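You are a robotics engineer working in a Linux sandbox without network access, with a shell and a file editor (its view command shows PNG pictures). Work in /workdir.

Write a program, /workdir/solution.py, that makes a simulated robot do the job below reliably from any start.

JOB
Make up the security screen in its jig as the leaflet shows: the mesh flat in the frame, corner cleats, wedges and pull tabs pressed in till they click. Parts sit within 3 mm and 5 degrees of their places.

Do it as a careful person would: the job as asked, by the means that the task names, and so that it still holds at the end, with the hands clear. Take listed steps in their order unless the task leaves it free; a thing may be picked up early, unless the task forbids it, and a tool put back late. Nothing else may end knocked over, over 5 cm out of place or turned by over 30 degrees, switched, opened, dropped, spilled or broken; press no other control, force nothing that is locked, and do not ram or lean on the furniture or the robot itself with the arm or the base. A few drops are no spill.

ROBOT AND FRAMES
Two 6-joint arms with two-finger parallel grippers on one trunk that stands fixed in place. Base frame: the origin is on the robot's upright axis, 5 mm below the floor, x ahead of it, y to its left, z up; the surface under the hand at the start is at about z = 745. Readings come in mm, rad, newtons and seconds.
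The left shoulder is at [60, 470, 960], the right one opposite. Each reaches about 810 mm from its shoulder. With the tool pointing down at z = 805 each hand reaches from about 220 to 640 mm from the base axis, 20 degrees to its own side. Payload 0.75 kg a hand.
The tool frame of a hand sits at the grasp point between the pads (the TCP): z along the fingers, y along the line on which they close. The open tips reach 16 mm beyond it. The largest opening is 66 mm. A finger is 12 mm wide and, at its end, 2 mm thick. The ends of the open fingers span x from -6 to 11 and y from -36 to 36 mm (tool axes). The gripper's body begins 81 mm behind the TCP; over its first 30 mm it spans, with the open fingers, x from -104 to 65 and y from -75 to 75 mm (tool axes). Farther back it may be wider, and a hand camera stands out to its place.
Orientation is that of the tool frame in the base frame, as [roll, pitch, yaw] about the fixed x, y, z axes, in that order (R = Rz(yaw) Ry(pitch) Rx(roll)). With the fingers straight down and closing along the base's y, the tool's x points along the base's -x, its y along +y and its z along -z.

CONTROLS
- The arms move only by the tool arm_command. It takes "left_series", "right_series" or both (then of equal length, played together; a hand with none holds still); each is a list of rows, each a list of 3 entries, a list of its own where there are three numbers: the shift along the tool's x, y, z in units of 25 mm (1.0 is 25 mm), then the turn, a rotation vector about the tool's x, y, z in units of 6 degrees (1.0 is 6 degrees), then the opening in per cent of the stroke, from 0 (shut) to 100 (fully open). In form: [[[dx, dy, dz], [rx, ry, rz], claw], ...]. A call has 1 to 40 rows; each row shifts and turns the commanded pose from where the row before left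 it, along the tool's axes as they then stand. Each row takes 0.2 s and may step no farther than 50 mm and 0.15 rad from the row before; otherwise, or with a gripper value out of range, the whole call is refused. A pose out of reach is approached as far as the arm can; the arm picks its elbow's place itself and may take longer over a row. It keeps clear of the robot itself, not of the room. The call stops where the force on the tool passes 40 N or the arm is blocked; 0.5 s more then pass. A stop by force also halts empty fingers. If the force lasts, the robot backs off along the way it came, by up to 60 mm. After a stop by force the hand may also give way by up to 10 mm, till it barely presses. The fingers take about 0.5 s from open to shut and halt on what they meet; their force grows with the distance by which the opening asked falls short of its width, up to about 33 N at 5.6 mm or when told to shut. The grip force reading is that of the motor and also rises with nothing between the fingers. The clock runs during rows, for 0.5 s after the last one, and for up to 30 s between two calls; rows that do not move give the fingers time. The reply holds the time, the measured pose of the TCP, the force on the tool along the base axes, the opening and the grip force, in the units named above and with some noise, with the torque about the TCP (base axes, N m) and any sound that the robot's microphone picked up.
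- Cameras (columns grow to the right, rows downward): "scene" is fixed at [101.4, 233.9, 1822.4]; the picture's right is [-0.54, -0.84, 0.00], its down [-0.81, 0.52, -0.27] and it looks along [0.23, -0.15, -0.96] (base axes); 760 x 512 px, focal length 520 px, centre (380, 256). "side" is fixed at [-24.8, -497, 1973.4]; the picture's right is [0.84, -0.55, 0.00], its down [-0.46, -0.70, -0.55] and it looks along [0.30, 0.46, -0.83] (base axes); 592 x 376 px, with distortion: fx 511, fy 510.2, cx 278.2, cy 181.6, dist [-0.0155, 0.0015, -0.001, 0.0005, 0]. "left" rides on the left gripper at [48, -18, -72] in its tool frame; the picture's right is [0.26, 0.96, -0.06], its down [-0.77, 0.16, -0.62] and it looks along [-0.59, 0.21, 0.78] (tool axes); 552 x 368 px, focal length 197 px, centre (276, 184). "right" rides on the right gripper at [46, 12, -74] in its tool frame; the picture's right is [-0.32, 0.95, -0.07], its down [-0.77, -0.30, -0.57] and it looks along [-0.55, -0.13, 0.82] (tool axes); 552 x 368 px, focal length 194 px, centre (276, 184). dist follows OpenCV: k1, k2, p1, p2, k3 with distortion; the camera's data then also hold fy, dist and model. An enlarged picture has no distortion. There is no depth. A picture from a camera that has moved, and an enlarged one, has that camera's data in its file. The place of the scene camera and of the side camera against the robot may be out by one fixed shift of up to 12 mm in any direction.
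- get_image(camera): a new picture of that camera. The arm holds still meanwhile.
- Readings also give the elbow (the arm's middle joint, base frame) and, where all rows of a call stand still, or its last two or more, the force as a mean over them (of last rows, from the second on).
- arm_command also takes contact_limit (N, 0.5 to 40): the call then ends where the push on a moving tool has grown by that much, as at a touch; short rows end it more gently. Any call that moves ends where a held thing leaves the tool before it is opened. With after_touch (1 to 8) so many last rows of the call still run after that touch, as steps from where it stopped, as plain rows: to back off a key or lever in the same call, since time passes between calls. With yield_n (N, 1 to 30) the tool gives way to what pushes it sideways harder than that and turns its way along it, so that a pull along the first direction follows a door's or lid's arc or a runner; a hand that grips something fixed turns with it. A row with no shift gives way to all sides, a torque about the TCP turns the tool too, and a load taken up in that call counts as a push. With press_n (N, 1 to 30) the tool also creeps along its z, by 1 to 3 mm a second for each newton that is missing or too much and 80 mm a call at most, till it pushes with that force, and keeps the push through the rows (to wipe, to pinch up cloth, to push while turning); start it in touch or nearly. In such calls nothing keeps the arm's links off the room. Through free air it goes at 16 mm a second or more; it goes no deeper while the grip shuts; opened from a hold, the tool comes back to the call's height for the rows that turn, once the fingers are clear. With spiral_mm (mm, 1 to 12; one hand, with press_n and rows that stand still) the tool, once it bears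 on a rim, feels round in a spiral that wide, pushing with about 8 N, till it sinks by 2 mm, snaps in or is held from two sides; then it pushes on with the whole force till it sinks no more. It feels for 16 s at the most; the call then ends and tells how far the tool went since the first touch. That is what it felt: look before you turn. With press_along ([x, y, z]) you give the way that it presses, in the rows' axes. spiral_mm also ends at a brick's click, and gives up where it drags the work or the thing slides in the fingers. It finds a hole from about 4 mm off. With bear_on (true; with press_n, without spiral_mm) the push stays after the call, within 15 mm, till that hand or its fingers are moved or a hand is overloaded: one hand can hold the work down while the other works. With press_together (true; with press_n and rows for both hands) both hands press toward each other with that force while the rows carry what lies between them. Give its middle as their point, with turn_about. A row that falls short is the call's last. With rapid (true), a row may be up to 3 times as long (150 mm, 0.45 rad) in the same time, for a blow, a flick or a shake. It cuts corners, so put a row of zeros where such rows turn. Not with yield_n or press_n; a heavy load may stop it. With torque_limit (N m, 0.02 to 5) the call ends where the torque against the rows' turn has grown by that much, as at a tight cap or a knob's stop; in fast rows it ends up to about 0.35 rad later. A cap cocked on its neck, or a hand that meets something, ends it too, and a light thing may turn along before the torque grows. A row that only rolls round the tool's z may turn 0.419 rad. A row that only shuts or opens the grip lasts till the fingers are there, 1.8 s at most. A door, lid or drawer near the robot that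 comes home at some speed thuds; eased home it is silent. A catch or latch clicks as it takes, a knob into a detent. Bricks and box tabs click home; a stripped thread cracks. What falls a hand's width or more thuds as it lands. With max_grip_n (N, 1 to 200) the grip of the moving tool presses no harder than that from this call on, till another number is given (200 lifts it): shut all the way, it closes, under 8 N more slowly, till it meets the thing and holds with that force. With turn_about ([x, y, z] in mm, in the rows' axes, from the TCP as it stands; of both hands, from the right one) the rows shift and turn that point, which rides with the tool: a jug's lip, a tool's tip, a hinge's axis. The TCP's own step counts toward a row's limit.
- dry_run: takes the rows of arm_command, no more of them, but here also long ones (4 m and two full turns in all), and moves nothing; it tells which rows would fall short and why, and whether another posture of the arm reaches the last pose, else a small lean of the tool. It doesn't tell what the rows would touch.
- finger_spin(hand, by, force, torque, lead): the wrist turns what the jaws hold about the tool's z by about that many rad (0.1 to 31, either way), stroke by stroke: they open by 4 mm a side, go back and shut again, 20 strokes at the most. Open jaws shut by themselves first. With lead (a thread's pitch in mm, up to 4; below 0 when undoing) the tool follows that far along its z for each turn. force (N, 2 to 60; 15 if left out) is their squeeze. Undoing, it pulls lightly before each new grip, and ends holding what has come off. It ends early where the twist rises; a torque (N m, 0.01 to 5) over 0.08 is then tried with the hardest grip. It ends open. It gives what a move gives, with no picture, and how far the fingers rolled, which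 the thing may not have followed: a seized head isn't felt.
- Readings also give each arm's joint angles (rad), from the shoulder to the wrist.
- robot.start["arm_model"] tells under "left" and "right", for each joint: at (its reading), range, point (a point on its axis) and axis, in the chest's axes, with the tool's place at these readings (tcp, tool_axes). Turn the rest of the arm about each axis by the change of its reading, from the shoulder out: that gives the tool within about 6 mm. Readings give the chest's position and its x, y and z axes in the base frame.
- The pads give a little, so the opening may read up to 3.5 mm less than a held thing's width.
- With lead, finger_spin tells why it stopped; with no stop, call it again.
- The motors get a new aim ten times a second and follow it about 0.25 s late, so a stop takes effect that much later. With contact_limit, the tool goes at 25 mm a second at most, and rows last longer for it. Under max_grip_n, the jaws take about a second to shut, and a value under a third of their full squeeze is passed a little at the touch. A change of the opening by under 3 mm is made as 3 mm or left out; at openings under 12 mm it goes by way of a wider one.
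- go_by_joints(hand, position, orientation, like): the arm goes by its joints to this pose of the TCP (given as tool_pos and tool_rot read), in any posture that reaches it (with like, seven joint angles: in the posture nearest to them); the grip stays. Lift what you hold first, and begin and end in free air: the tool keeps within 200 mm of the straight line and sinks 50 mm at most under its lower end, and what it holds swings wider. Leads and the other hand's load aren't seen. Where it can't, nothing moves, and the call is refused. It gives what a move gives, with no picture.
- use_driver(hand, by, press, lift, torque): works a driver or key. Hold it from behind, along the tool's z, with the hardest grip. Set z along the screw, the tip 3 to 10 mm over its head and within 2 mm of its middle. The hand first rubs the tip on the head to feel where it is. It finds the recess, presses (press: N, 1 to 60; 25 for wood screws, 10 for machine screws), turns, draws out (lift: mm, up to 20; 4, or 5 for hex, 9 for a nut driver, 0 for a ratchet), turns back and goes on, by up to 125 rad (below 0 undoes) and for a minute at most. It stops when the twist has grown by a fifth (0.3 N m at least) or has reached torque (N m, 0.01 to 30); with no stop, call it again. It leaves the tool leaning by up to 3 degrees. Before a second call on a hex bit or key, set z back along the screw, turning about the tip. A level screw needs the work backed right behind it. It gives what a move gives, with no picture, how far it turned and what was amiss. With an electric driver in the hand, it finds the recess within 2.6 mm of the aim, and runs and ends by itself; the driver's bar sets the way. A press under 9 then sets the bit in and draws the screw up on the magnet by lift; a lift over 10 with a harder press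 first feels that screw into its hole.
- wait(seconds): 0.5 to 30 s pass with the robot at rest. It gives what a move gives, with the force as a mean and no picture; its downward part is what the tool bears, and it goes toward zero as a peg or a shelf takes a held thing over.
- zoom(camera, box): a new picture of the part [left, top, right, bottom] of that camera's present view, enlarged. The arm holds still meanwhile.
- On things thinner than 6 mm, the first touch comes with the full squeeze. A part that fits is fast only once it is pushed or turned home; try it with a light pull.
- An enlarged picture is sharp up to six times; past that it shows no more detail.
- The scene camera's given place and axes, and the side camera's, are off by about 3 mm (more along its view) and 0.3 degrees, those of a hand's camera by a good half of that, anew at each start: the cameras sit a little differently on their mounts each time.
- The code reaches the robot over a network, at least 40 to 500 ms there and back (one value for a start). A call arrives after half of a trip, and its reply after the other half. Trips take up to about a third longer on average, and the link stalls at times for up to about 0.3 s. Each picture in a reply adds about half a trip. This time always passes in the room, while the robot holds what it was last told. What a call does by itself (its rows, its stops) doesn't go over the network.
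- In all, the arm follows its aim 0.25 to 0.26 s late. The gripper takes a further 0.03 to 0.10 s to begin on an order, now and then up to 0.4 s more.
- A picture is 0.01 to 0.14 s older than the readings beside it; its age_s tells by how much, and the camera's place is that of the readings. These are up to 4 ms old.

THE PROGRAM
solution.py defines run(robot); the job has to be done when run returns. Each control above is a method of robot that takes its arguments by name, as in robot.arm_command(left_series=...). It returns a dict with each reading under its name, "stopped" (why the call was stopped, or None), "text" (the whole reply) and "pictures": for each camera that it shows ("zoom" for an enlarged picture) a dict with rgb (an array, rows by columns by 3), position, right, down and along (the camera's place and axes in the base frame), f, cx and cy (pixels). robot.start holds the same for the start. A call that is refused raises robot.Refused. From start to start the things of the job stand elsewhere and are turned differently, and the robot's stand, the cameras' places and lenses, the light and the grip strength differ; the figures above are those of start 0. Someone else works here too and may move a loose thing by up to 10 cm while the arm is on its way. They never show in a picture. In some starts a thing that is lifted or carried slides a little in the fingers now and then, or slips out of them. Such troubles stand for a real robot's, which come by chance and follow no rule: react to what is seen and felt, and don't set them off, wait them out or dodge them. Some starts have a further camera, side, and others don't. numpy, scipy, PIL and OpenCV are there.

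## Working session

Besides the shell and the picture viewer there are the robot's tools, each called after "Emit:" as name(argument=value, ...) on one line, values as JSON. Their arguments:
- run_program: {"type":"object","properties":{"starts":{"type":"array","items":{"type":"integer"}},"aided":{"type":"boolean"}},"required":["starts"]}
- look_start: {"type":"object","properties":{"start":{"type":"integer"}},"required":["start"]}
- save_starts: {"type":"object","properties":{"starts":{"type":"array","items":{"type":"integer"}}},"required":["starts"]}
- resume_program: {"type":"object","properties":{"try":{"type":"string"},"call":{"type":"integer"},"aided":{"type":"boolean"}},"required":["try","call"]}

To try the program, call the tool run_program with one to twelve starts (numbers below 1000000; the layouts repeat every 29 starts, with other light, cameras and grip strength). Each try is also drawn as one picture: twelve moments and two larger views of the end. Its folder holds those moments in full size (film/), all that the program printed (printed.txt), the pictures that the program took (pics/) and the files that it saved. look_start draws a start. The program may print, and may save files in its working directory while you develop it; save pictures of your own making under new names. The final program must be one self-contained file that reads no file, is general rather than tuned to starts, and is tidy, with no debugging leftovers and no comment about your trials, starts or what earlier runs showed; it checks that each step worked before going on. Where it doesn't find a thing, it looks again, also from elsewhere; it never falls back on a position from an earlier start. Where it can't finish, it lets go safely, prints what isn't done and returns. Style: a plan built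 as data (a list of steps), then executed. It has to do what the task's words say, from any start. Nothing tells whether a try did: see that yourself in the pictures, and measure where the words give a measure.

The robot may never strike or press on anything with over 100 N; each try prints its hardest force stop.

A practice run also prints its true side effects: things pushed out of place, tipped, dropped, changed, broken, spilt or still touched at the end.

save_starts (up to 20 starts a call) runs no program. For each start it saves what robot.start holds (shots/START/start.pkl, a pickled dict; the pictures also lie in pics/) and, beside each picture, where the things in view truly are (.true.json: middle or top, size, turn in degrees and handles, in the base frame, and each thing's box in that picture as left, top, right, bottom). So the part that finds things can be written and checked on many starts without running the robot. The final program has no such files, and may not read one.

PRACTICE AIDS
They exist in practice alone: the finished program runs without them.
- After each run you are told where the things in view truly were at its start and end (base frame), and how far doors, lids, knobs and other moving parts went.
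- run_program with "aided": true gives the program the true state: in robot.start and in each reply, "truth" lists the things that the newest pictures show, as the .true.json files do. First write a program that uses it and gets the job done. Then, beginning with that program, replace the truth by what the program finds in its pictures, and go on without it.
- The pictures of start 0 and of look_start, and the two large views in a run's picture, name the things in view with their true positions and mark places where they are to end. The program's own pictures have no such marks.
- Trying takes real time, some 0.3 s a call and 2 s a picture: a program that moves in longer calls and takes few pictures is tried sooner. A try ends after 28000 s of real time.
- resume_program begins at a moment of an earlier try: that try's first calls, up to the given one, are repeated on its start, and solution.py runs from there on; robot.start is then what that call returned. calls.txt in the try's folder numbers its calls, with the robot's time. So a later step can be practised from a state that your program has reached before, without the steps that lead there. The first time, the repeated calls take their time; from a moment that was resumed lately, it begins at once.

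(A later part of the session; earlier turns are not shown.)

```bash
cd /workdir && wc -l src/*.py dev/*.py tools/*.py && cat src/a_geom.py src/b_shape.py
```

```text
    95 src/a_geom.py
   207 src/b_shape.py
   305 src/c_match.py
   342 src/d_bench.py
   120 src/e_kin.py
   199 src/f_arm.py
   321 src/g_plan.py
   435 src/h_work.py
     1 dev/cap.py
    65 dev/dbg.py
    80 dev/dims.py
    26 dev/dims_bar.py
    57 dev/dims_fing.py
    23 dev/dims_jig.py
    53 dev/dims_rest.py
    82 dev/env.py
    45 dev/lib0.py
    93 dev/old_shape.py
    30 dev/rec.py
    26 dev/t_cal.py
    17 dev/t_hand.py
    23 dev/t_like.py
    12 dev/t_like2.py
    17 dev/t_plan.py
    14 dev/t_survey.py
    35 dev/x1.py
    19 dev/x2.py
    22 dev/x3.py
    18 dev/x4.py
    30 dev/x5.py
     4 tools/build.py
    25 tools/common.py
     6 tools/ed.py
    14 tools/low.py
    15 tools/mont.py
     4 tools/pics.py
    13 tools/rep.py
    16 tools/show.py
     7 tools/tr.py
  2916 total
"""Makes up the small security screen in its jig, in the order of the leaflet.

Every part has a solid model.  The scene camera finds the jig and the loose parts; the hand cameras
match the same models' edges to steer the fingers onto a part and the held part into its seat.
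Lengths are in mm, angles in rad, poses are 4 x 4 matrices.
"""
import contextlib
import copy
import functools
import itertools
import re
from collections import Counter, namedtuple

import cv2
import numpy as np
from scipy.ndimage import gaussian_filter1d
from scipy.spatial.transform import Rotation

DEG = np.pi / 180
X, Y, Z = np.eye(3)
SHOULDERS = {'left': np.array([60.0, 470.0, 960.0]), 'right': np.array([60.0, -470.0, 960.0])}


class Trouble(Exception):
    """Something did not work out as it should."""


class Lost(Trouble):
    """It is no longer known where a thing is."""

    def __init__(self, thing, how):
        super().__init__(f'the {thing.kind.name} {how}')
        self.thing = thing


# ---------------------------------------------------------------- poses

def unit(v):
    return v / np.maximum(np.linalg.norm(v, axis=-1, keepdims=True), 1e-12)


def shift(x, y=None, z=None):
    pose = np.eye(4)
    pose[:3, 3] = x if y is None else (x, y, z)
    return pose


def turn(vector, about=None):
    """The turn by a rotation vector about a point."""
    pose = np.eye(4)
    pose[:3, :3] = cv2.Rodrigues(np.asarray(vector, float))[0]
    if about is not None:
        pose[:3, 3] = about - pose[:3, :3] @ about
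    return pose


def inv(pose):
    back = np.eye(4)
    back[:3, :3] = pose[:3, :3].T
    back[:3, 3] = -pose[:3, :3].T @ pose[:3, 3]
    return back


def apply(pose, points):
    return np.asarray(points, float) @ pose[:3, :3].T + pose[:3, 3]


def rotvec(pose):
    return Rotation.from_matrix(pose[:3, :3]).as_rotvec()


def twisted(pose, twist, about=None):
    """The pose shifted by twist[:3] and turned by twist[3:] about a point (its origin by default)."""
    return shift(twist[:3]) @ turn(twist[3:], pose[:3, 3] if about is None else about) @ pose


def twist_between(start, end, about=None):
    about = start[:3, 3] if about is None else about
    motion = end @ inv(start)
    return np.r_[apply(motion, about) - about, rotvec(motion)]


def apart(first, second, points):
    """How far the points of a body move, at most, along each axis between two of its poses."""
    return np.abs(apply(first, points) - apply(second, points)).max(0)


def heading(pose):
    return np.arctan2(pose[1, 0], pose[0, 0])


def wrap(angle):
    return (angle + np.pi) % (2 * np.pi) - np.pi


# ---------------------------------------------------------------- solid models

# A solid is a convex body through rings of equally many points; its edges may be rounded.
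Solid = namedtuple('Solid', 'rings colour rounding', defaults=(0.0,))
Body = namedtuple('Body', 'shape pose')

GREY, YELLOW, BROWN, GREEN = (120, 120, 118), (215, 180, 105), (190, 140, 80), (48, 92, 60)
WHITE, DARK, BLACK, SHEEN = (225, 222, 210), (58, 58, 56), (44, 44, 44), (92, 92, 90)


def block(xs, ys, zs, colour, rounding=0.0, top=None, foot=None):
    """A box; top and foot give the width and height of a chamfer there."""
    (x0, x1), (y0, y1), (z0, z1) = sorted(xs), sorted(ys), zs
    levels = [(z0, foot[0]), (z0 + foot[1], 0)] if foot else [(z0, 0)]
    levels += [(z1 - top[1], 0), (z1, top[0])] if top else [(z1, 0)]
    return Solid([[(x0 + d, y0 + d, z), (x1 - d, y0 + d, z), (x1 - d, y1 - d, z), (x0 + d, y1 - d, z)]
                  for z, d in levels], colour, rounding)


def faces_and_edges(rings):
    """The planes of a convex solid, and its edges with the normals of the two faces beside each."""
    count, sides = rings.shape[:2]
    following = np.roll(rings, -1, 1)
    walls = np.cross(following[1:] - rings[:-1], rings[1:] - following[:-1]).reshape(-1, 3)
    lids = [np.cross(ring[1] - ring[0], ring[2] - ring[0]) for ring in (rings[0], rings[-1])]
    anchors = np.vstack([rings[:-1].reshape(-1, 3), rings[0, 0], rings[-1, 0]])
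    normals = unit(np.vstack([walls, lids]))
    normals *= np.sign(((anchors - rings.mean((0, 1))) * normals).sum(1))[:, None]
    edges = []
    for level, i in itertools.product(range(count), range(sides)):
        below = (level - 1) * sides + i if level else -2
        above = level * sides + i if level < count - 1 else -1
        edges.append((rings[level, i], following[level, i], normals[below], normals[above]))
        if level < count - 1:
            beside = level * sides + (i - 1) % sides
            edges.append((rings[level, i], rings[level + 1, i], normals[beside], normals[above]))
    return np.c_[normals, (normals * anchors).sum(1)], edges


class Shape:
    """A union of solids, with points sampled along their edges."""
    SPACING = 1.2

    def __init__(self, solids, scale=1.0):
        planes, rows, corners = [], [], []
        for solid in solids:
            rings = np.array(solid.rings, float) * scale
            faces, edges = faces_and_edges(rings)
            planes.append(faces)
            corners.append(rings.reshape(-1, 3))
            for a, b, first, second in edges:
                count = max(1, round(np.linalg.norm(b - a) / self.SPACING))
                points = a + np.outer((np.arange(count) + 0.5) / count, b - a)
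                rows.append(np.c_[points, np.tile(np.r_[unit(b - a), first, second, solid.rounding], (count, 1))])
        most = max(len(faces) for faces in planes)
        planes = np.array([faces[np.arange(most) % len(faces)] for faces in planes])
        self.normals, self.offsets = planes[..., :3], planes[..., 3]
        self.colours = np.array([solid.colour for solid in solids], float)
        self.lows, self.highs = (np.array([pick(c, axis=0) for c in corners]) for pick in (np.min, np.max))
        self.corners = np.vstack(corners)
        self.low, self.high = self.corners.min(0), self.corners.max(0)
        self.middle = (self.low + self.high) / 2
        self.radius = np.linalg.norm(self.high - self.low) / 2
        rows = np.vstack(rows)
        self.points, self.tangents, self.first, self.second = np.split(rows[:, :12], 4, axis=1)
        self.rounding = rows[:, 12]
        self.rank = np.arange(len(rows)) * 0.6180339887 % 1
        self.probes = np.vstack([self.corners, self.points[self.rank < 0.2]])

    def distance(self, points, within=30.0):
        """About how far the points lie outside the shape, up to a limit; below zero inside."""
        result = np.full(len(points), within)
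        near = np.flatnonzero(((points > self.low - within) & (points < self.high + within)).all(1))
        if len(near):
            heights = (points[near] @ self.normals.reshape(-1, 3).T).reshape(-1, *self.offsets.shape)
            result[near] = np.minimum((heights - self.offsets).max(2).min(1), within)
        return result

    def cast(self, eye, rays):
        """For the rays that hit the shape: their numbers, lengths, and the normals and colours they meet."""
        rays = np.where(np.abs(rays) < 1e-9, 1e-9, rays)

        def passes(low, high, directions):
            a, b = (low - eye) / directions, (high - eye) / directions
            return np.maximum(np.minimum(a, b).max(-1), 0) <= np.maximum(a, b).min(-1)

        near = np.flatnonzero(passes(self.low, self.high, rays))
        ray, solid = np.nonzero(passes(self.lows, self.highs, rays[near, None]))
        ray = near[ray]
        rate = np.einsum('nkj,nj->nk', self.normals[solid], rays[ray])
        rate = np.where(np.abs(rate) < 1e-12, 1e-12, rate)
        crossing = (self.offsets - self.normals @ eye)[solid] / rate
        entries = np.where(rate < 0, crossing, -np.inf)
        length = entries.max(1)
        hits = np.flatnonzero((length > 0) & (length < np.where(rate > 0, crossing, np.inf).min(1)))
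        hits = hits[np.argsort(length[hits])]
        hits = hits[np.unique(ray[hits], return_index=True)[1]]
        return ray[hits], length[hits], self.normals[solid[hits], entries[hits].argmax(1)], self.colours[solid[hits]]


def gap(body, others, within=30.0):
    """About how far a body is from the nearest of the others, up to a limit."""
    least = within
    for other in others:
        motion = inv(other.pose) @ body.pose
        spacing = np.linalg.norm(apply(motion, body.shape.middle) - other.shape.middle)
        if spacing < body.shape.radius + other.shape.radius + within:
            least = min(least, other.shape.distance(apply(motion, body.shape.probes), within).min(),
                        body.shape.distance(apply(inv(motion), other.shape.probes), within).min())
    return least


SIDES = (1, -1)
QUARTERS = tuple(itertools.product(SIDES, SIDES))
FRAME_LONG, FRAME_SHORT = 120.0, 90.0
BAR_WIDTH, BAR_HEIGHT, BAR_FLOOR, BAR_LEDGE = 36.0, 14.0, 6.0, 11.4
PLATE, STOP_HEIGHT, REST_HEIGHT, BOARD_FLOOR = 12.0, 6.8, 26.5, 9.0
MESH_LONG, MESH_SHORT, WIRE_PITCH = 90.0, 60.0, 60 / 23


def jig_solids():
    """Origin in the middle of the plate's top, x along the long bars."""
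    solids = [block((-140, 140), (-110, 110), (-PLATE, 0), YELLOW, 1.5)]
    stops = (((120.4, 134.4), (44.4, 104.4)), ((74.4, 122.4), (90.4, 104.4)), ((58, 83.6), (28, 53.6)))
    for (a, b), (xs, ys) in itertools.product(QUARTERS, stops):
        solids.append(block(np.multiply(a, xs), np.multiply(b, ys), (0, STOP_HEIGHT), BROWN, top=(2, 3)))
    return solids


def bar_solids(half, pocket):
    """Origin under the middle of the outer wall, y inward."""
    steps = (0, 2.4, 14.8, 20.9, 27.3, 29.3, BAR_WIDTH)
    heights = (BAR_HEIGHT, BAR_FLOOR, BAR_HEIGHT, BAR_FLOOR, BAR_HEIGHT, BAR_LEDGE)
    solids = [Solid([[(end * (half - 0.35 - y), y, z) for y, z in ((a, 0), (b, 0), (b, h), (a, h))]
                     for end in SIDES], GREEN) for a, b, h in zip(steps, steps[1:], heights)]
    ribs = [block((end * 13.3, end * 19), (2.4, 14.8), (BAR_FLOOR, BAR_HEIGHT), GREEN) for end in SIDES]
    return solids + ribs * pocket


def cleat_solids():
    """Origin under the outer corner, the legs along x and y."""
    head, plug = ((0.3, 48.3), (0.3, 15.2)), ((2.7, 47.3), (2.7, 14.5))
    return ([block(*head[::way], (7.8, 15.6), WHITE, 1.0) for way in SIDES]
            + [block(*plug[::way], (0, 7.8), WHITE, foot=(1.2, 1.8)) for way in SIDES])


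def wedge_solids(half, tongue):
    """Origin under the middle of the tongue, x along it."""
    return [block((-half, half), (-8, 8), (7, 15), DARK, 1.5),
            block((-tongue, tongue), (-3, 3), (0, 7), DARK, foot=(1.1, 1.4))]


def tab_solids():
    """Origin under the middle of the plug, x along it."""
    return [block((-13, 13), (-5.8, 5.8), (0, 7.8), DARK, foot=(1.2, 1.8)),
            block((-16, 16), (-6.7, 6.7), (7.8, 12), DARK, 0.9),
            block((-13, 13), (-3.5, 3.5), (12, 28.6), DARK, 2.0)]


def mesh_solids():
    return [block((-MESH_LONG, MESH_LONG), (-MESH_SHORT, MESH_SHORT), (0, 2), DARK)]


def rest_solids():
    """The room that the rest takes up under the mesh, however it is turned."""
    ring = [(62, -26), (62, 26), (38, 50), (-38, 50), (-62, 26), (-62, -26), (-38, -50), (38, -50)]
    return [Solid([[(x, y, z) for x, y in ring] for z in (0, REST_HEIGHT - 3)], BROWN)]


def board_solids():
    """Origin under the middle of the wedge board, x along its four grooves."""
    walls = (-78, -66.3, -59.7, -24.3, -17.7, 17.7, 24.3, 59.7, 66.3, 78)
    return ([block((-70, 70), (-78, 78), (0, BOARD_FLOOR), YELLOW)]
            + [block((-70, 70), ys, (BOARD_FLOOR, 16), YELLOW) for ys in zip(walls[::2], walls[1::2])])


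TIP = np.array([3.4, 0.0, 15.4])
FINGER_SECTIONS = ((15.4, -1.3, 8.6, -0.1, 0.7), (-30, -16.3, 17.9, 3.6, 20.5), (-62, -30, 26, 5, 36))


@functools.lru_cache(maxsize=200)
def finger_shape(opening, sections=FINGER_SECTIONS):
    """Both fingers in the tool frame."""
    solids = []
    for side in SIDES:
        rings = [[(x, side * (opening / 2 + y), z) for x, y in ((x0, y0), (x1, y0), (x1, y1), (x0, y1))]
                 for z, x0, x1, y0, y1 in sections]
        solids += [Solid(pair, BLACK) for pair in zip(rings, rings[1:])]
    return Shape(solids)


GRIPPER = Shape([block((-104, 65), (-75, 75), (-111, -81), BLACK), block((-60, 60), (-60, 60), (-230, -111), BLACK),
                 block((28, 68), (-42, 42), (-81, -60), BLACK)])


def trunk_solids():
    """The robot's plinth, and the room that each arm keeps free round its own foot."""
    ring = [97 * turn(k * np.pi / 4 * Z)[:3, 0] for k in range(8)]
    feet = [Solid([shoulder + ring + z * Z for z in (-220, 40)], BLACK) for shoulder in SHOULDERS.values()]
    return [block((-100, 160), (-590, 590), (740, 800), BLACK), *feet]


def leaflet_solids():
    """Origin under the middle of the lower edge; it leans back along y."""
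    return [Solid([[(x, 0, 0), (x, 155, 270), (x, 220, 0)] for x in (-225, 225)], WHITE)]
```

```bash
cd /workdir && cat src/c_match.py
```

```text
# ---------------------------------------------------------------- matching models to pictures

Edges = namedtuple('Edges', 'points normals contrast weight blur')
Match = namedtuple('Match', 'motion information score share count')


class View:
    """A picture with the pose of its camera (x right, y down, z along the view)."""

    def __init__(self, picture, pose=None):
        self.rgb = np.asarray(picture['rgb'], np.float32)
        self.focal = picture['f']
        self.centre = np.array([picture['cx'], picture['cy']]) - 0.5
        self.size = np.array(self.rgb.shape[1::-1])
        self.told = shift(np.array(picture['position'], float))
        u, _, v = np.linalg.svd(np.array([picture[axis] for axis in ('right', 'down', 'along')], float).T)
        self.told[:3, :3] = u @ v
        self.pose = self.told if pose is None else pose
        self.smooth = cv2.GaussianBlur(self.rgb, (0, 0), 0.6)

    def project(self, points):
        """Pixels and depths of the points."""
        local = (np.asarray(points, float) - self.pose[:3, 3]) @ self.pose[:3, :3]
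        return self.centre + self.focal * local[..., :2] / np.maximum(local[..., 2:], 1e-3), local[..., 2]

    def rays(self, pixels):
        """Directions through the pixels, each of unit depth."""
        flat = (np.asarray(pixels, float) - self.centre) / self.focal
        return flat @ self.pose[:3, :2].T + self.pose[:3, 2]

    def shows(self, pixels, margin=4):
        return ((pixels > margin) & (pixels < self.size - 1 - margin)).all(-1)

    def woven(self, point):
        """A copy in which wire mesh near the point shows as a plain dark sheet, and its shadow doesn't."""
        patch = np.ones([int(0.575 * WIRE_PITCH * self.focal / max(self.project(point)[1], 40)) * 2 + 3] * 2)
        tone = np.log(self.smooth.mean(2) + 20)
        weave = (cv2.morphologyEx(tone, cv2.MORPH_CLOSE, patch) - cv2.morphologyEx(tone, cv2.MORPH_OPEN, patch)) ** 2
        mesh = weave / (weave + (0.04 + 2 * np.sqrt(np.percentile(weave, 25))) ** 2)
        view = copy.copy(self)
        view.smooth = np.float32(np.dstack([130 - 80 * mesh] * 3))
        return view


def sample(image, pixels):
    pixels = pixels.astype(np.float32)
    return cv2.remap(image, pixels[..., 0], pixels[..., 1], cv2.INTER_LINEAR, borderMode=cv2.BORDER_REPLICATE)


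def first_hits(view, pixels, bodies, floor):
    """Depth, point, normal and colour of what the models show at the pixels; the table is the backdrop."""
    eye, rays = view.pose[:3, 3], view.rays(pixels)
    depth = (floor - eye[2]) / np.minimum(rays[:, 2], -1e-3)
    normals, colours = np.tile(Z, (len(rays), 1)), np.tile(np.array(GREY, float), (len(rays), 1))
    nearest = np.full(len(rays), np.inf)
    for shape, pose in bodies:
        hit, length, normal, colour = shape.cast(apply(inv(pose), eye), rays @ pose[:3, :3])
        nearer = length < nearest[hit]
        hit = hit[nearer]
        nearest[hit], normals[hit], colours[hit] = length[nearer], normal[nearer] @ pose[:3, :3].T, colour[nearer]
    return nearest, eye + rays * np.where(np.isfinite(nearest), nearest, depth)[:, None], normals, colours


def heights_under(points, bodies, floor):
    """The height of the topmost of the bodies at the place of each point."""
    eye = np.r_[np.mean(points, 0)[:2], 1e5]
    heights = np.full(len(points), float(floor))
    rays = np.c_[points[:, :2], heights] - eye
    for shape, pose in bodies:
        hit, length = shape.cast(apply(inv(pose), eye), rays @ pose[:3, :3])[:2]
        heights[hit] = np.maximum(heights[hit], eye[2] + length * rays[hit, 2])
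    return heights


def likeness(view, body, others, floor):
    """How well the picture correlates, in and around the body, with a drawing of the models lit from above.

    Dark plastic mirrors that light in its level faces, but not in their rounded rims.
    """
    pixels, depth = view.project(apply(body.pose, body.shape.corners))
    rim = 4 * view.focal / max(depth.mean(), 40) * np.array(QUARTERS)
    hull = cv2.convexHull(np.int32(np.clip(pixels[:, None] + rim, -1e4, 1e4)).reshape(-1, 2))
    pixels = np.argwhere(cv2.fillConvexPoly(np.zeros(view.rgb.shape[:2], np.uint8), hull, 1))[:, ::-1]
    if len(pixels) < 100:
        return 0.0
    pixels = np.random.default_rng(0).permutation(pixels)[:2500]
    _, spots, normals, colours = first_hits(view, pixels, [body, *others], floor)
    light = np.maximum(normals[:, 2], 0) * (heights_under(spots, [body, *others], floor) < spots[:, 2] + 1)
    inset = body.shape.distance(apply(inv(body.pose), spots - 1.5 * Z))
    colours[(colours == DARK).all(1) & (light > 0.97) & (np.abs(inset + 0.5) > 0.5)] = SHEEN
    drawn, seen = colours * (0.35 + 0.65 * light[:, None] ** 2), view.smooth[pixels[:, 1], pixels[:, 0]]
    drawn, seen = (np.log(rgb + 20) - np.log(rgb + 20).mean(0) for rgb in (drawn, seen))
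    drawn, seen = (unit((tones - 0.6 * tones.mean(1, keepdims=True)).ravel()) for tones in (drawn, seen))
    return drawn @ seen


def visible_edges(view, bodies, others, most=700):
    """Points on those edges of the bodies that should show in the view, with the contrast to expect."""
    eye, found = view.pose[:3, 3], []
    for shape, pose in bodies:
        points, tangents = apply(pose, shape.points), shape.tangents @ pose[:3, :3].T
        pixels, depth = view.project(points)
        run = view.project(points + Shape.SPACING * tangents)[0] - pixels
        rank = shape.rank / np.maximum(np.linalg.norm(run, axis=1), 1e-6)
        use = view.shows(pixels) & (depth > 20) & (rank < 0.3)
        found.append((points[use], tangents[use], pixels[use], depth[use], unit(run[use]), rank[use],
                      shape.first[use] @ pose[:3, :3].T, shape.second[use] @ pose[:3, :3].T, shape.rounding[use]))
    found = [np.concatenate(column) for column in zip(*found)]
    facing = np.array([((eye - found[0]) * normals).sum(1) > 0 for normals in found[6:8]])
    use = np.flatnonzero(facing.any(0))
    use = use[np.argsort(found[5][use])[:3 * most]]
    points, tangents, pixels, depth, run, _, first, second, rounding = (column[use] for column in found)
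    outline = ~facing.all(0)[use]
    across = run[:, ::-1] * (-1, 1)

    beside = np.vstack([pixels - 1.1 * across, pixels + 1.1 * across])
    hits = first_hits(view, beside, [*bodies, *others], points[:, 2].min(initial=eye[2]) - 1)
    depths, spots, normals, colours = (np.array(np.split(column, 2)) for column in hits)
    own = np.abs(((points - spots) * normals).sum(2)) < 0.1
    tones = np.log(colours * (0.65 + 0.35 * normals[..., 2:]) + 20)
    step = np.log((colours[1] + 20) / (colours[0] + 20))
    lighter = step.mean(1, keepdims=True)
    by_hue = (np.abs(lighter) < 0.2) & (np.ptp(step, axis=1, keepdims=True) > 0.35)
    contrast = np.where(by_hue, 1.5 * (step - lighter), tones[1] - tones[0])
    strength = np.linalg.norm(contrast, axis=1)
    seen = (own | (depths > depth)).all(0) & ((strength > 0.02) | ~own.all(0) | (normals[0] != normals[1]).any(1))

    skin = unit(np.cross(points - eye, tangents))
    skin = np.where(outline[:, None], skin * np.sign((skin * (first + second)).sum(1))[:, None], unit(first + second))
    points = points + rounding[:, None] * (skin - first - second)
    blur = np.hypot(1, np.where(outline, 0.1, 0.6) * rounding * view.focal / depth)
    sure = (strength > 0.45) & (colours[0] != colours[1]).any(1)
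    use = np.flatnonzero(seen)[:most]
    return Edges(points[use], across[use], (unit(contrast) * sure[:, None])[use],
                 np.where(sure, 1.0, np.clip(strength, 0.25, 0.6))[use], blur[use])


def edge_rates(view, edges, pivot):
    """How far each edge point moves across its edge, in pixels, for each component of a twist."""
    pixels, depth = view.project(edges.points)
    slope = np.c_[edges.normals * view.focal, -(edges.normals * (pixels - view.centre)).sum(1)] / depth[:, None]
    slope = slope @ view.pose[:3, :3].T
    return np.c_[slope, np.cross(edges.points - pivot, slope)]


def edge_evidence(steps, contrast, half):
    """How much the steps of log colour look like the expected edges, from 0 to 1."""
    size = np.where(contrast.any(-1), np.maximum((steps * contrast).sum(-1), 0) / 2, np.linalg.norm(steps, axis=-1))
    return size ** 2 / (size ** 2 + half ** 2)


def edge_peaks(view, edges, reach, count):
    """The likeliest picture edges across each model edge: their offsets in pixels and their evidence."""
    offsets = np.arange(-reach - 2, reach + 2.01, 0.5)
    lines = view.project(edges.points)[0][:, None] + offsets[:, None] * edges.normals[:, None]
    along = edges.normals[:, None, ::-1] * (-1, 1)
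    profile = sum(sample(view.smooth, lines + k * along) for k in (-2.4, -1.2, 0, 1.2, 2.4)) / 5
    slope = np.linalg.norm(profile[:, 4:-2] - profile[:, 2:-4], axis=2)
    before, here, after = slope[:, :-2], slope[:, 1:-1], slope[:, 2:]
    tones = np.log(profile + 20)
    evidence = edge_evidence(tones[:, 7:-1] - tones[:, 1:-7], edges.contrast[:, None], 0.12)
    evidence *= (here >= before) & (here > after)
    places = offsets[4:-4] + np.clip(0.25 * (before - after) / np.minimum(before - 2 * here + after, -1e-6), -1, 1)
    best = np.argsort(-evidence, axis=1)[:, :count]
    return np.take_along_axis(places, best, 1), np.take_along_axis(evidence, best, 1)


def draws(covariance, count):
    """Twists spread by the covariance; the first is zero."""
    values, axes = np.linalg.eigh(covariance)
    noise = np.random.default_rng(count).standard_normal((count, 6))
    noise[0] = 0
    return noise * np.sqrt(np.maximum(values, 0)) @ axes.T


def distinct(twists, scores, rates, spacing, count):
    """The best twists that move the edges differently from each other."""
    metric, kept = rates.T @ rates / len(rates), []
    twists = twists[np.argsort(-scores)]
    while len(twists) and len(kept) < count:
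        kept.append(twists[0])
        gaps = twists - twists[0]
        twists = twists[((gaps @ metric) * gaps).sum(1) > spacing ** 2]
    return kept


def rough_twists(view, edges, pivot, doubt, count):
    """Searches widely, on a blurred picture, for twists that lay the model's edges near edges."""
    rates = edge_rates(view, edges, pivot)
    edges = Edges(*(column[:220] for column in edges))
    tones = np.log(view.smooth + 20)
    stiffness = np.linalg.inv(doubt)

    def scores(twists, blur):
        image = cv2.GaussianBlur(tones, (0, 0), blur)
        turns = Rotation.from_rotvec(twists[:, 3:]).as_matrix()
        pixels = view.project((edges.points - pivot) @ turns.transpose(0, 2, 1) + (pivot + twists[:, None, :3]))[0]
        steps = sample(image, pixels + 1.5 * blur * edges.normals) - sample(image, pixels - 1.5 * blur * edges.normals)
        fit = edge_evidence(steps, edges.contrast.astype(np.float32), 0.25) @ edges.weight / edges.weight.sum()
        return fit - 0.004 * ((twists @ stiffness) * twists).sum(1)

    twists = 1.2 * draws(doubt, 2500)
    for blur, keep in ((4.0, 24), (2.5, 16)):
        best = distinct(twists, scores(twists, blur), rates, 1.5 * blur, keep)
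        local = np.linalg.inv(stiffness + rates.T @ rates / len(rates) / (0.6 * blur) ** 2)
        twists = (np.array(best)[:, None] + draws(local, 60)).reshape(-1, 6)
    return distinct(twists, scores(twists, 2.0), rates, 6.0, count)


def settle(rates, peaks, edges, stiffness, pull, twists, windows):
    """Moves each twist to where the model's edges lie on peaks; gives the best, its fit and information."""
    places, evidence = (column.astype(np.float32) for column in peaks)
    products = (rates[:, :, None] * rates[:, None]).reshape(-1, 36)
    for window in windows:
        width = (window * edges.blur).astype(np.float32)
        moved = (twists @ rates.T).astype(np.float32)
        bond = evidence / (1 + ((places - moved[..., None]) / width[:, None]) ** 2) ** 2
        choice = bond.argmax(2)
        aims = places[np.arange(len(places)), choice]
        bond = np.take_along_axis(bond, choice[..., None], 2)[..., 0] * edges.weight
        weights = bond / width ** 2
        information = (weights @ products).reshape(-1, 6, 6)
        twists = np.linalg.solve(information + stiffness, ((weights * aims) @ rates + stiffness @ pull)[..., None])[..., 0]
    best = np.argmax(bond.sum(1) - 0.7 * (((twists - pull) @ stiffness) * (twists - pull)).sum(1))
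    return twists[best], bond[best].sum(), information[best]


def match(sights, bodies, pivot, doubt):
    """The rigid motion of the bodies that fits the pictures best.

    sights are pairs of a view and the other bodies in it; doubt is the covariance of a twist about the pivot.
    """
    stiffness = np.linalg.inv(doubt)
    nothing = Match(np.eye(4), np.zeros((6, 6)), -np.inf, 0.0, 0.0)

    def refined(motion, reach, starts, windows):
        moved = [Body(shape, motion @ pose) for shape, pose in bodies]
        about = apply(motion, pivot)
        traced = [(view, visible_edges(view, moved, others)) for view, others in sights]
        traced = [(view, edges) for view, edges in traced if len(edges.points) > 5]
        if not traced:
            return nothing
        rates = np.vstack([edge_rates(view, edges, about) for view, edges in traced])
        peaks = [np.vstack(column) for column in zip(*(edge_peaks(*pair, reach, 2 + reach // 4) for pair in traced))]
        edges = Edges(*(np.concatenate(column) for column in zip(*(edges for _, edges in traced))))
        local = np.linalg.inv(stiffness + rates.T @ rates / len(rates) / (reach / 5) ** 2)
        pull = -twist_between(np.eye(4), motion, pivot)
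        twist, fit, information = settle(rates, peaks, edges, stiffness, pull, draws(local, starts), windows)
        total = edges.weight.sum()
        score = fit - 0.3 * total - 0.7 * (twist - pull) @ stiffness @ (twist - pull)
        return Match(twisted(motion, twist, about), information, score, fit / total, fit)

    view, others = sights[0]
    edges = visible_edges(view, bodies, others)
    if len(edges.points) <= 5:
        return nothing
    rates = edge_rates(view, edges, pivot)
    spread = np.sqrt(((rates @ doubt) * rates).sum(1).mean())
    twists = rough_twists(view, edges, pivot, doubt, 3) if spread > 4 else [np.zeros(6)]
    trials = [refined(twisted(np.eye(4), twist, pivot), 12, 40, (4, 3, 2.5, 2, 1.5, 1.5)) for twist in twists]
    trials = [refined(trial.motion, 6, 8, (2.5, 2, 1.5, 1.5)) for trial in sorted(trials, key=lambda t: -t.score)[:2]]
    return refined(max(trials, key=lambda trial: trial.score).motion, 4, 1, (1.5, 1.3, 1.3, 1.3))


def best_guess(sights, shape, pivot, guesses):
    """Matches each guess of (pose, doubt, head start); gives the pose that fits best and the share of its edges."""
    trials = [(match(sights, [Body(shape, pose)], pivot, doubt), pose, start) for pose, doubt, start in guesses]
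    found, pose, _ = max(trials, key=lambda trial: trial[0].score + trial[2])
    return found.motion @ pose, found.share


def match_weave(view, body):
    """The pose of a level wire mesh near the body's, and the share of it in which the period of its wires shows."""
    (shape, pose), fine, size = body, 6, 2560
    pitch, marks = WIRE_PITCH * shape.high[0] / MESH_LONG, np.arange(-65, 65, 1 / fine)
    grid, wave = np.dstack(np.meshgrid(pitch * marks, pitch * marks, 1.0, indexing='ij')), np.exp(2j * np.pi * marks)

    def grain():
        tones = np.log(sample(view.rgb, view.project(apply(pose, grid))[0]) + 20)
        return tones - cv2.GaussianBlur(tones, (0, 0), 4)

    def ripple(axis):
        """From 0 to 1, how clearly the wires that run along the axis show; the first index goes along it."""
        energy = (np.abs(gaussian_filter1d(np.moveaxis(grain(), axis, 0) * wave[:, None], 20, 1)) ** 2).sum(2)
        return energy / (energy + 0.025 ** 2)

    power = np.float32(np.fft.fftshift((np.abs(np.fft.fft2(grain(), (size, size), (0, 1))) ** 2).sum(2)))
    yaws = np.linspace(-45, 135, 9000, endpoint=False) * DEG
    rings = size / fine * np.linspace(0.97, 1.02, 25)[:, None, None] * np.c_[np.sin(yaws), np.cos(yaws)]
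    ring = sample(power, size / 2 + rings).max(0).reshape(2, -1).sum(0)
    pose = pose @ turn(yaws[gaussian_filter1d(ring, 8).argmax()] * Z)
    # The middle of the mesh is at a crossing of two wires.
    pose = pose @ shift(*(np.angle(-ripple(axis).sum(1) @ wave) * pitch / (2 * np.pi) for axis in (0, 1)), 0)
    window = [2 * round(fine * half / pitch) + 1 for half in shape.high[1::-1]]
    shares = cv2.blur((ripple(0) + ripple(1).T) / 2, window)[::fine, ::fine]
    crossing = marks[::fine][list(np.unravel_index(shares.argmax(), shares.shape))]
    return pose @ shift(*(pitch * crossing), 0), shares.max()


def doubt_of(shifts, turns, axes=np.eye(3)):
    """The covariance of a twist from its deviations, in mm and degrees, along the given axes."""
    frame = np.kron(np.eye(2), axes[:3, :3])
    return frame @ np.diag(np.r_[np.ones(3) * shifts, np.ones(3) * turns * DEG] ** 2) @ frame.T
```

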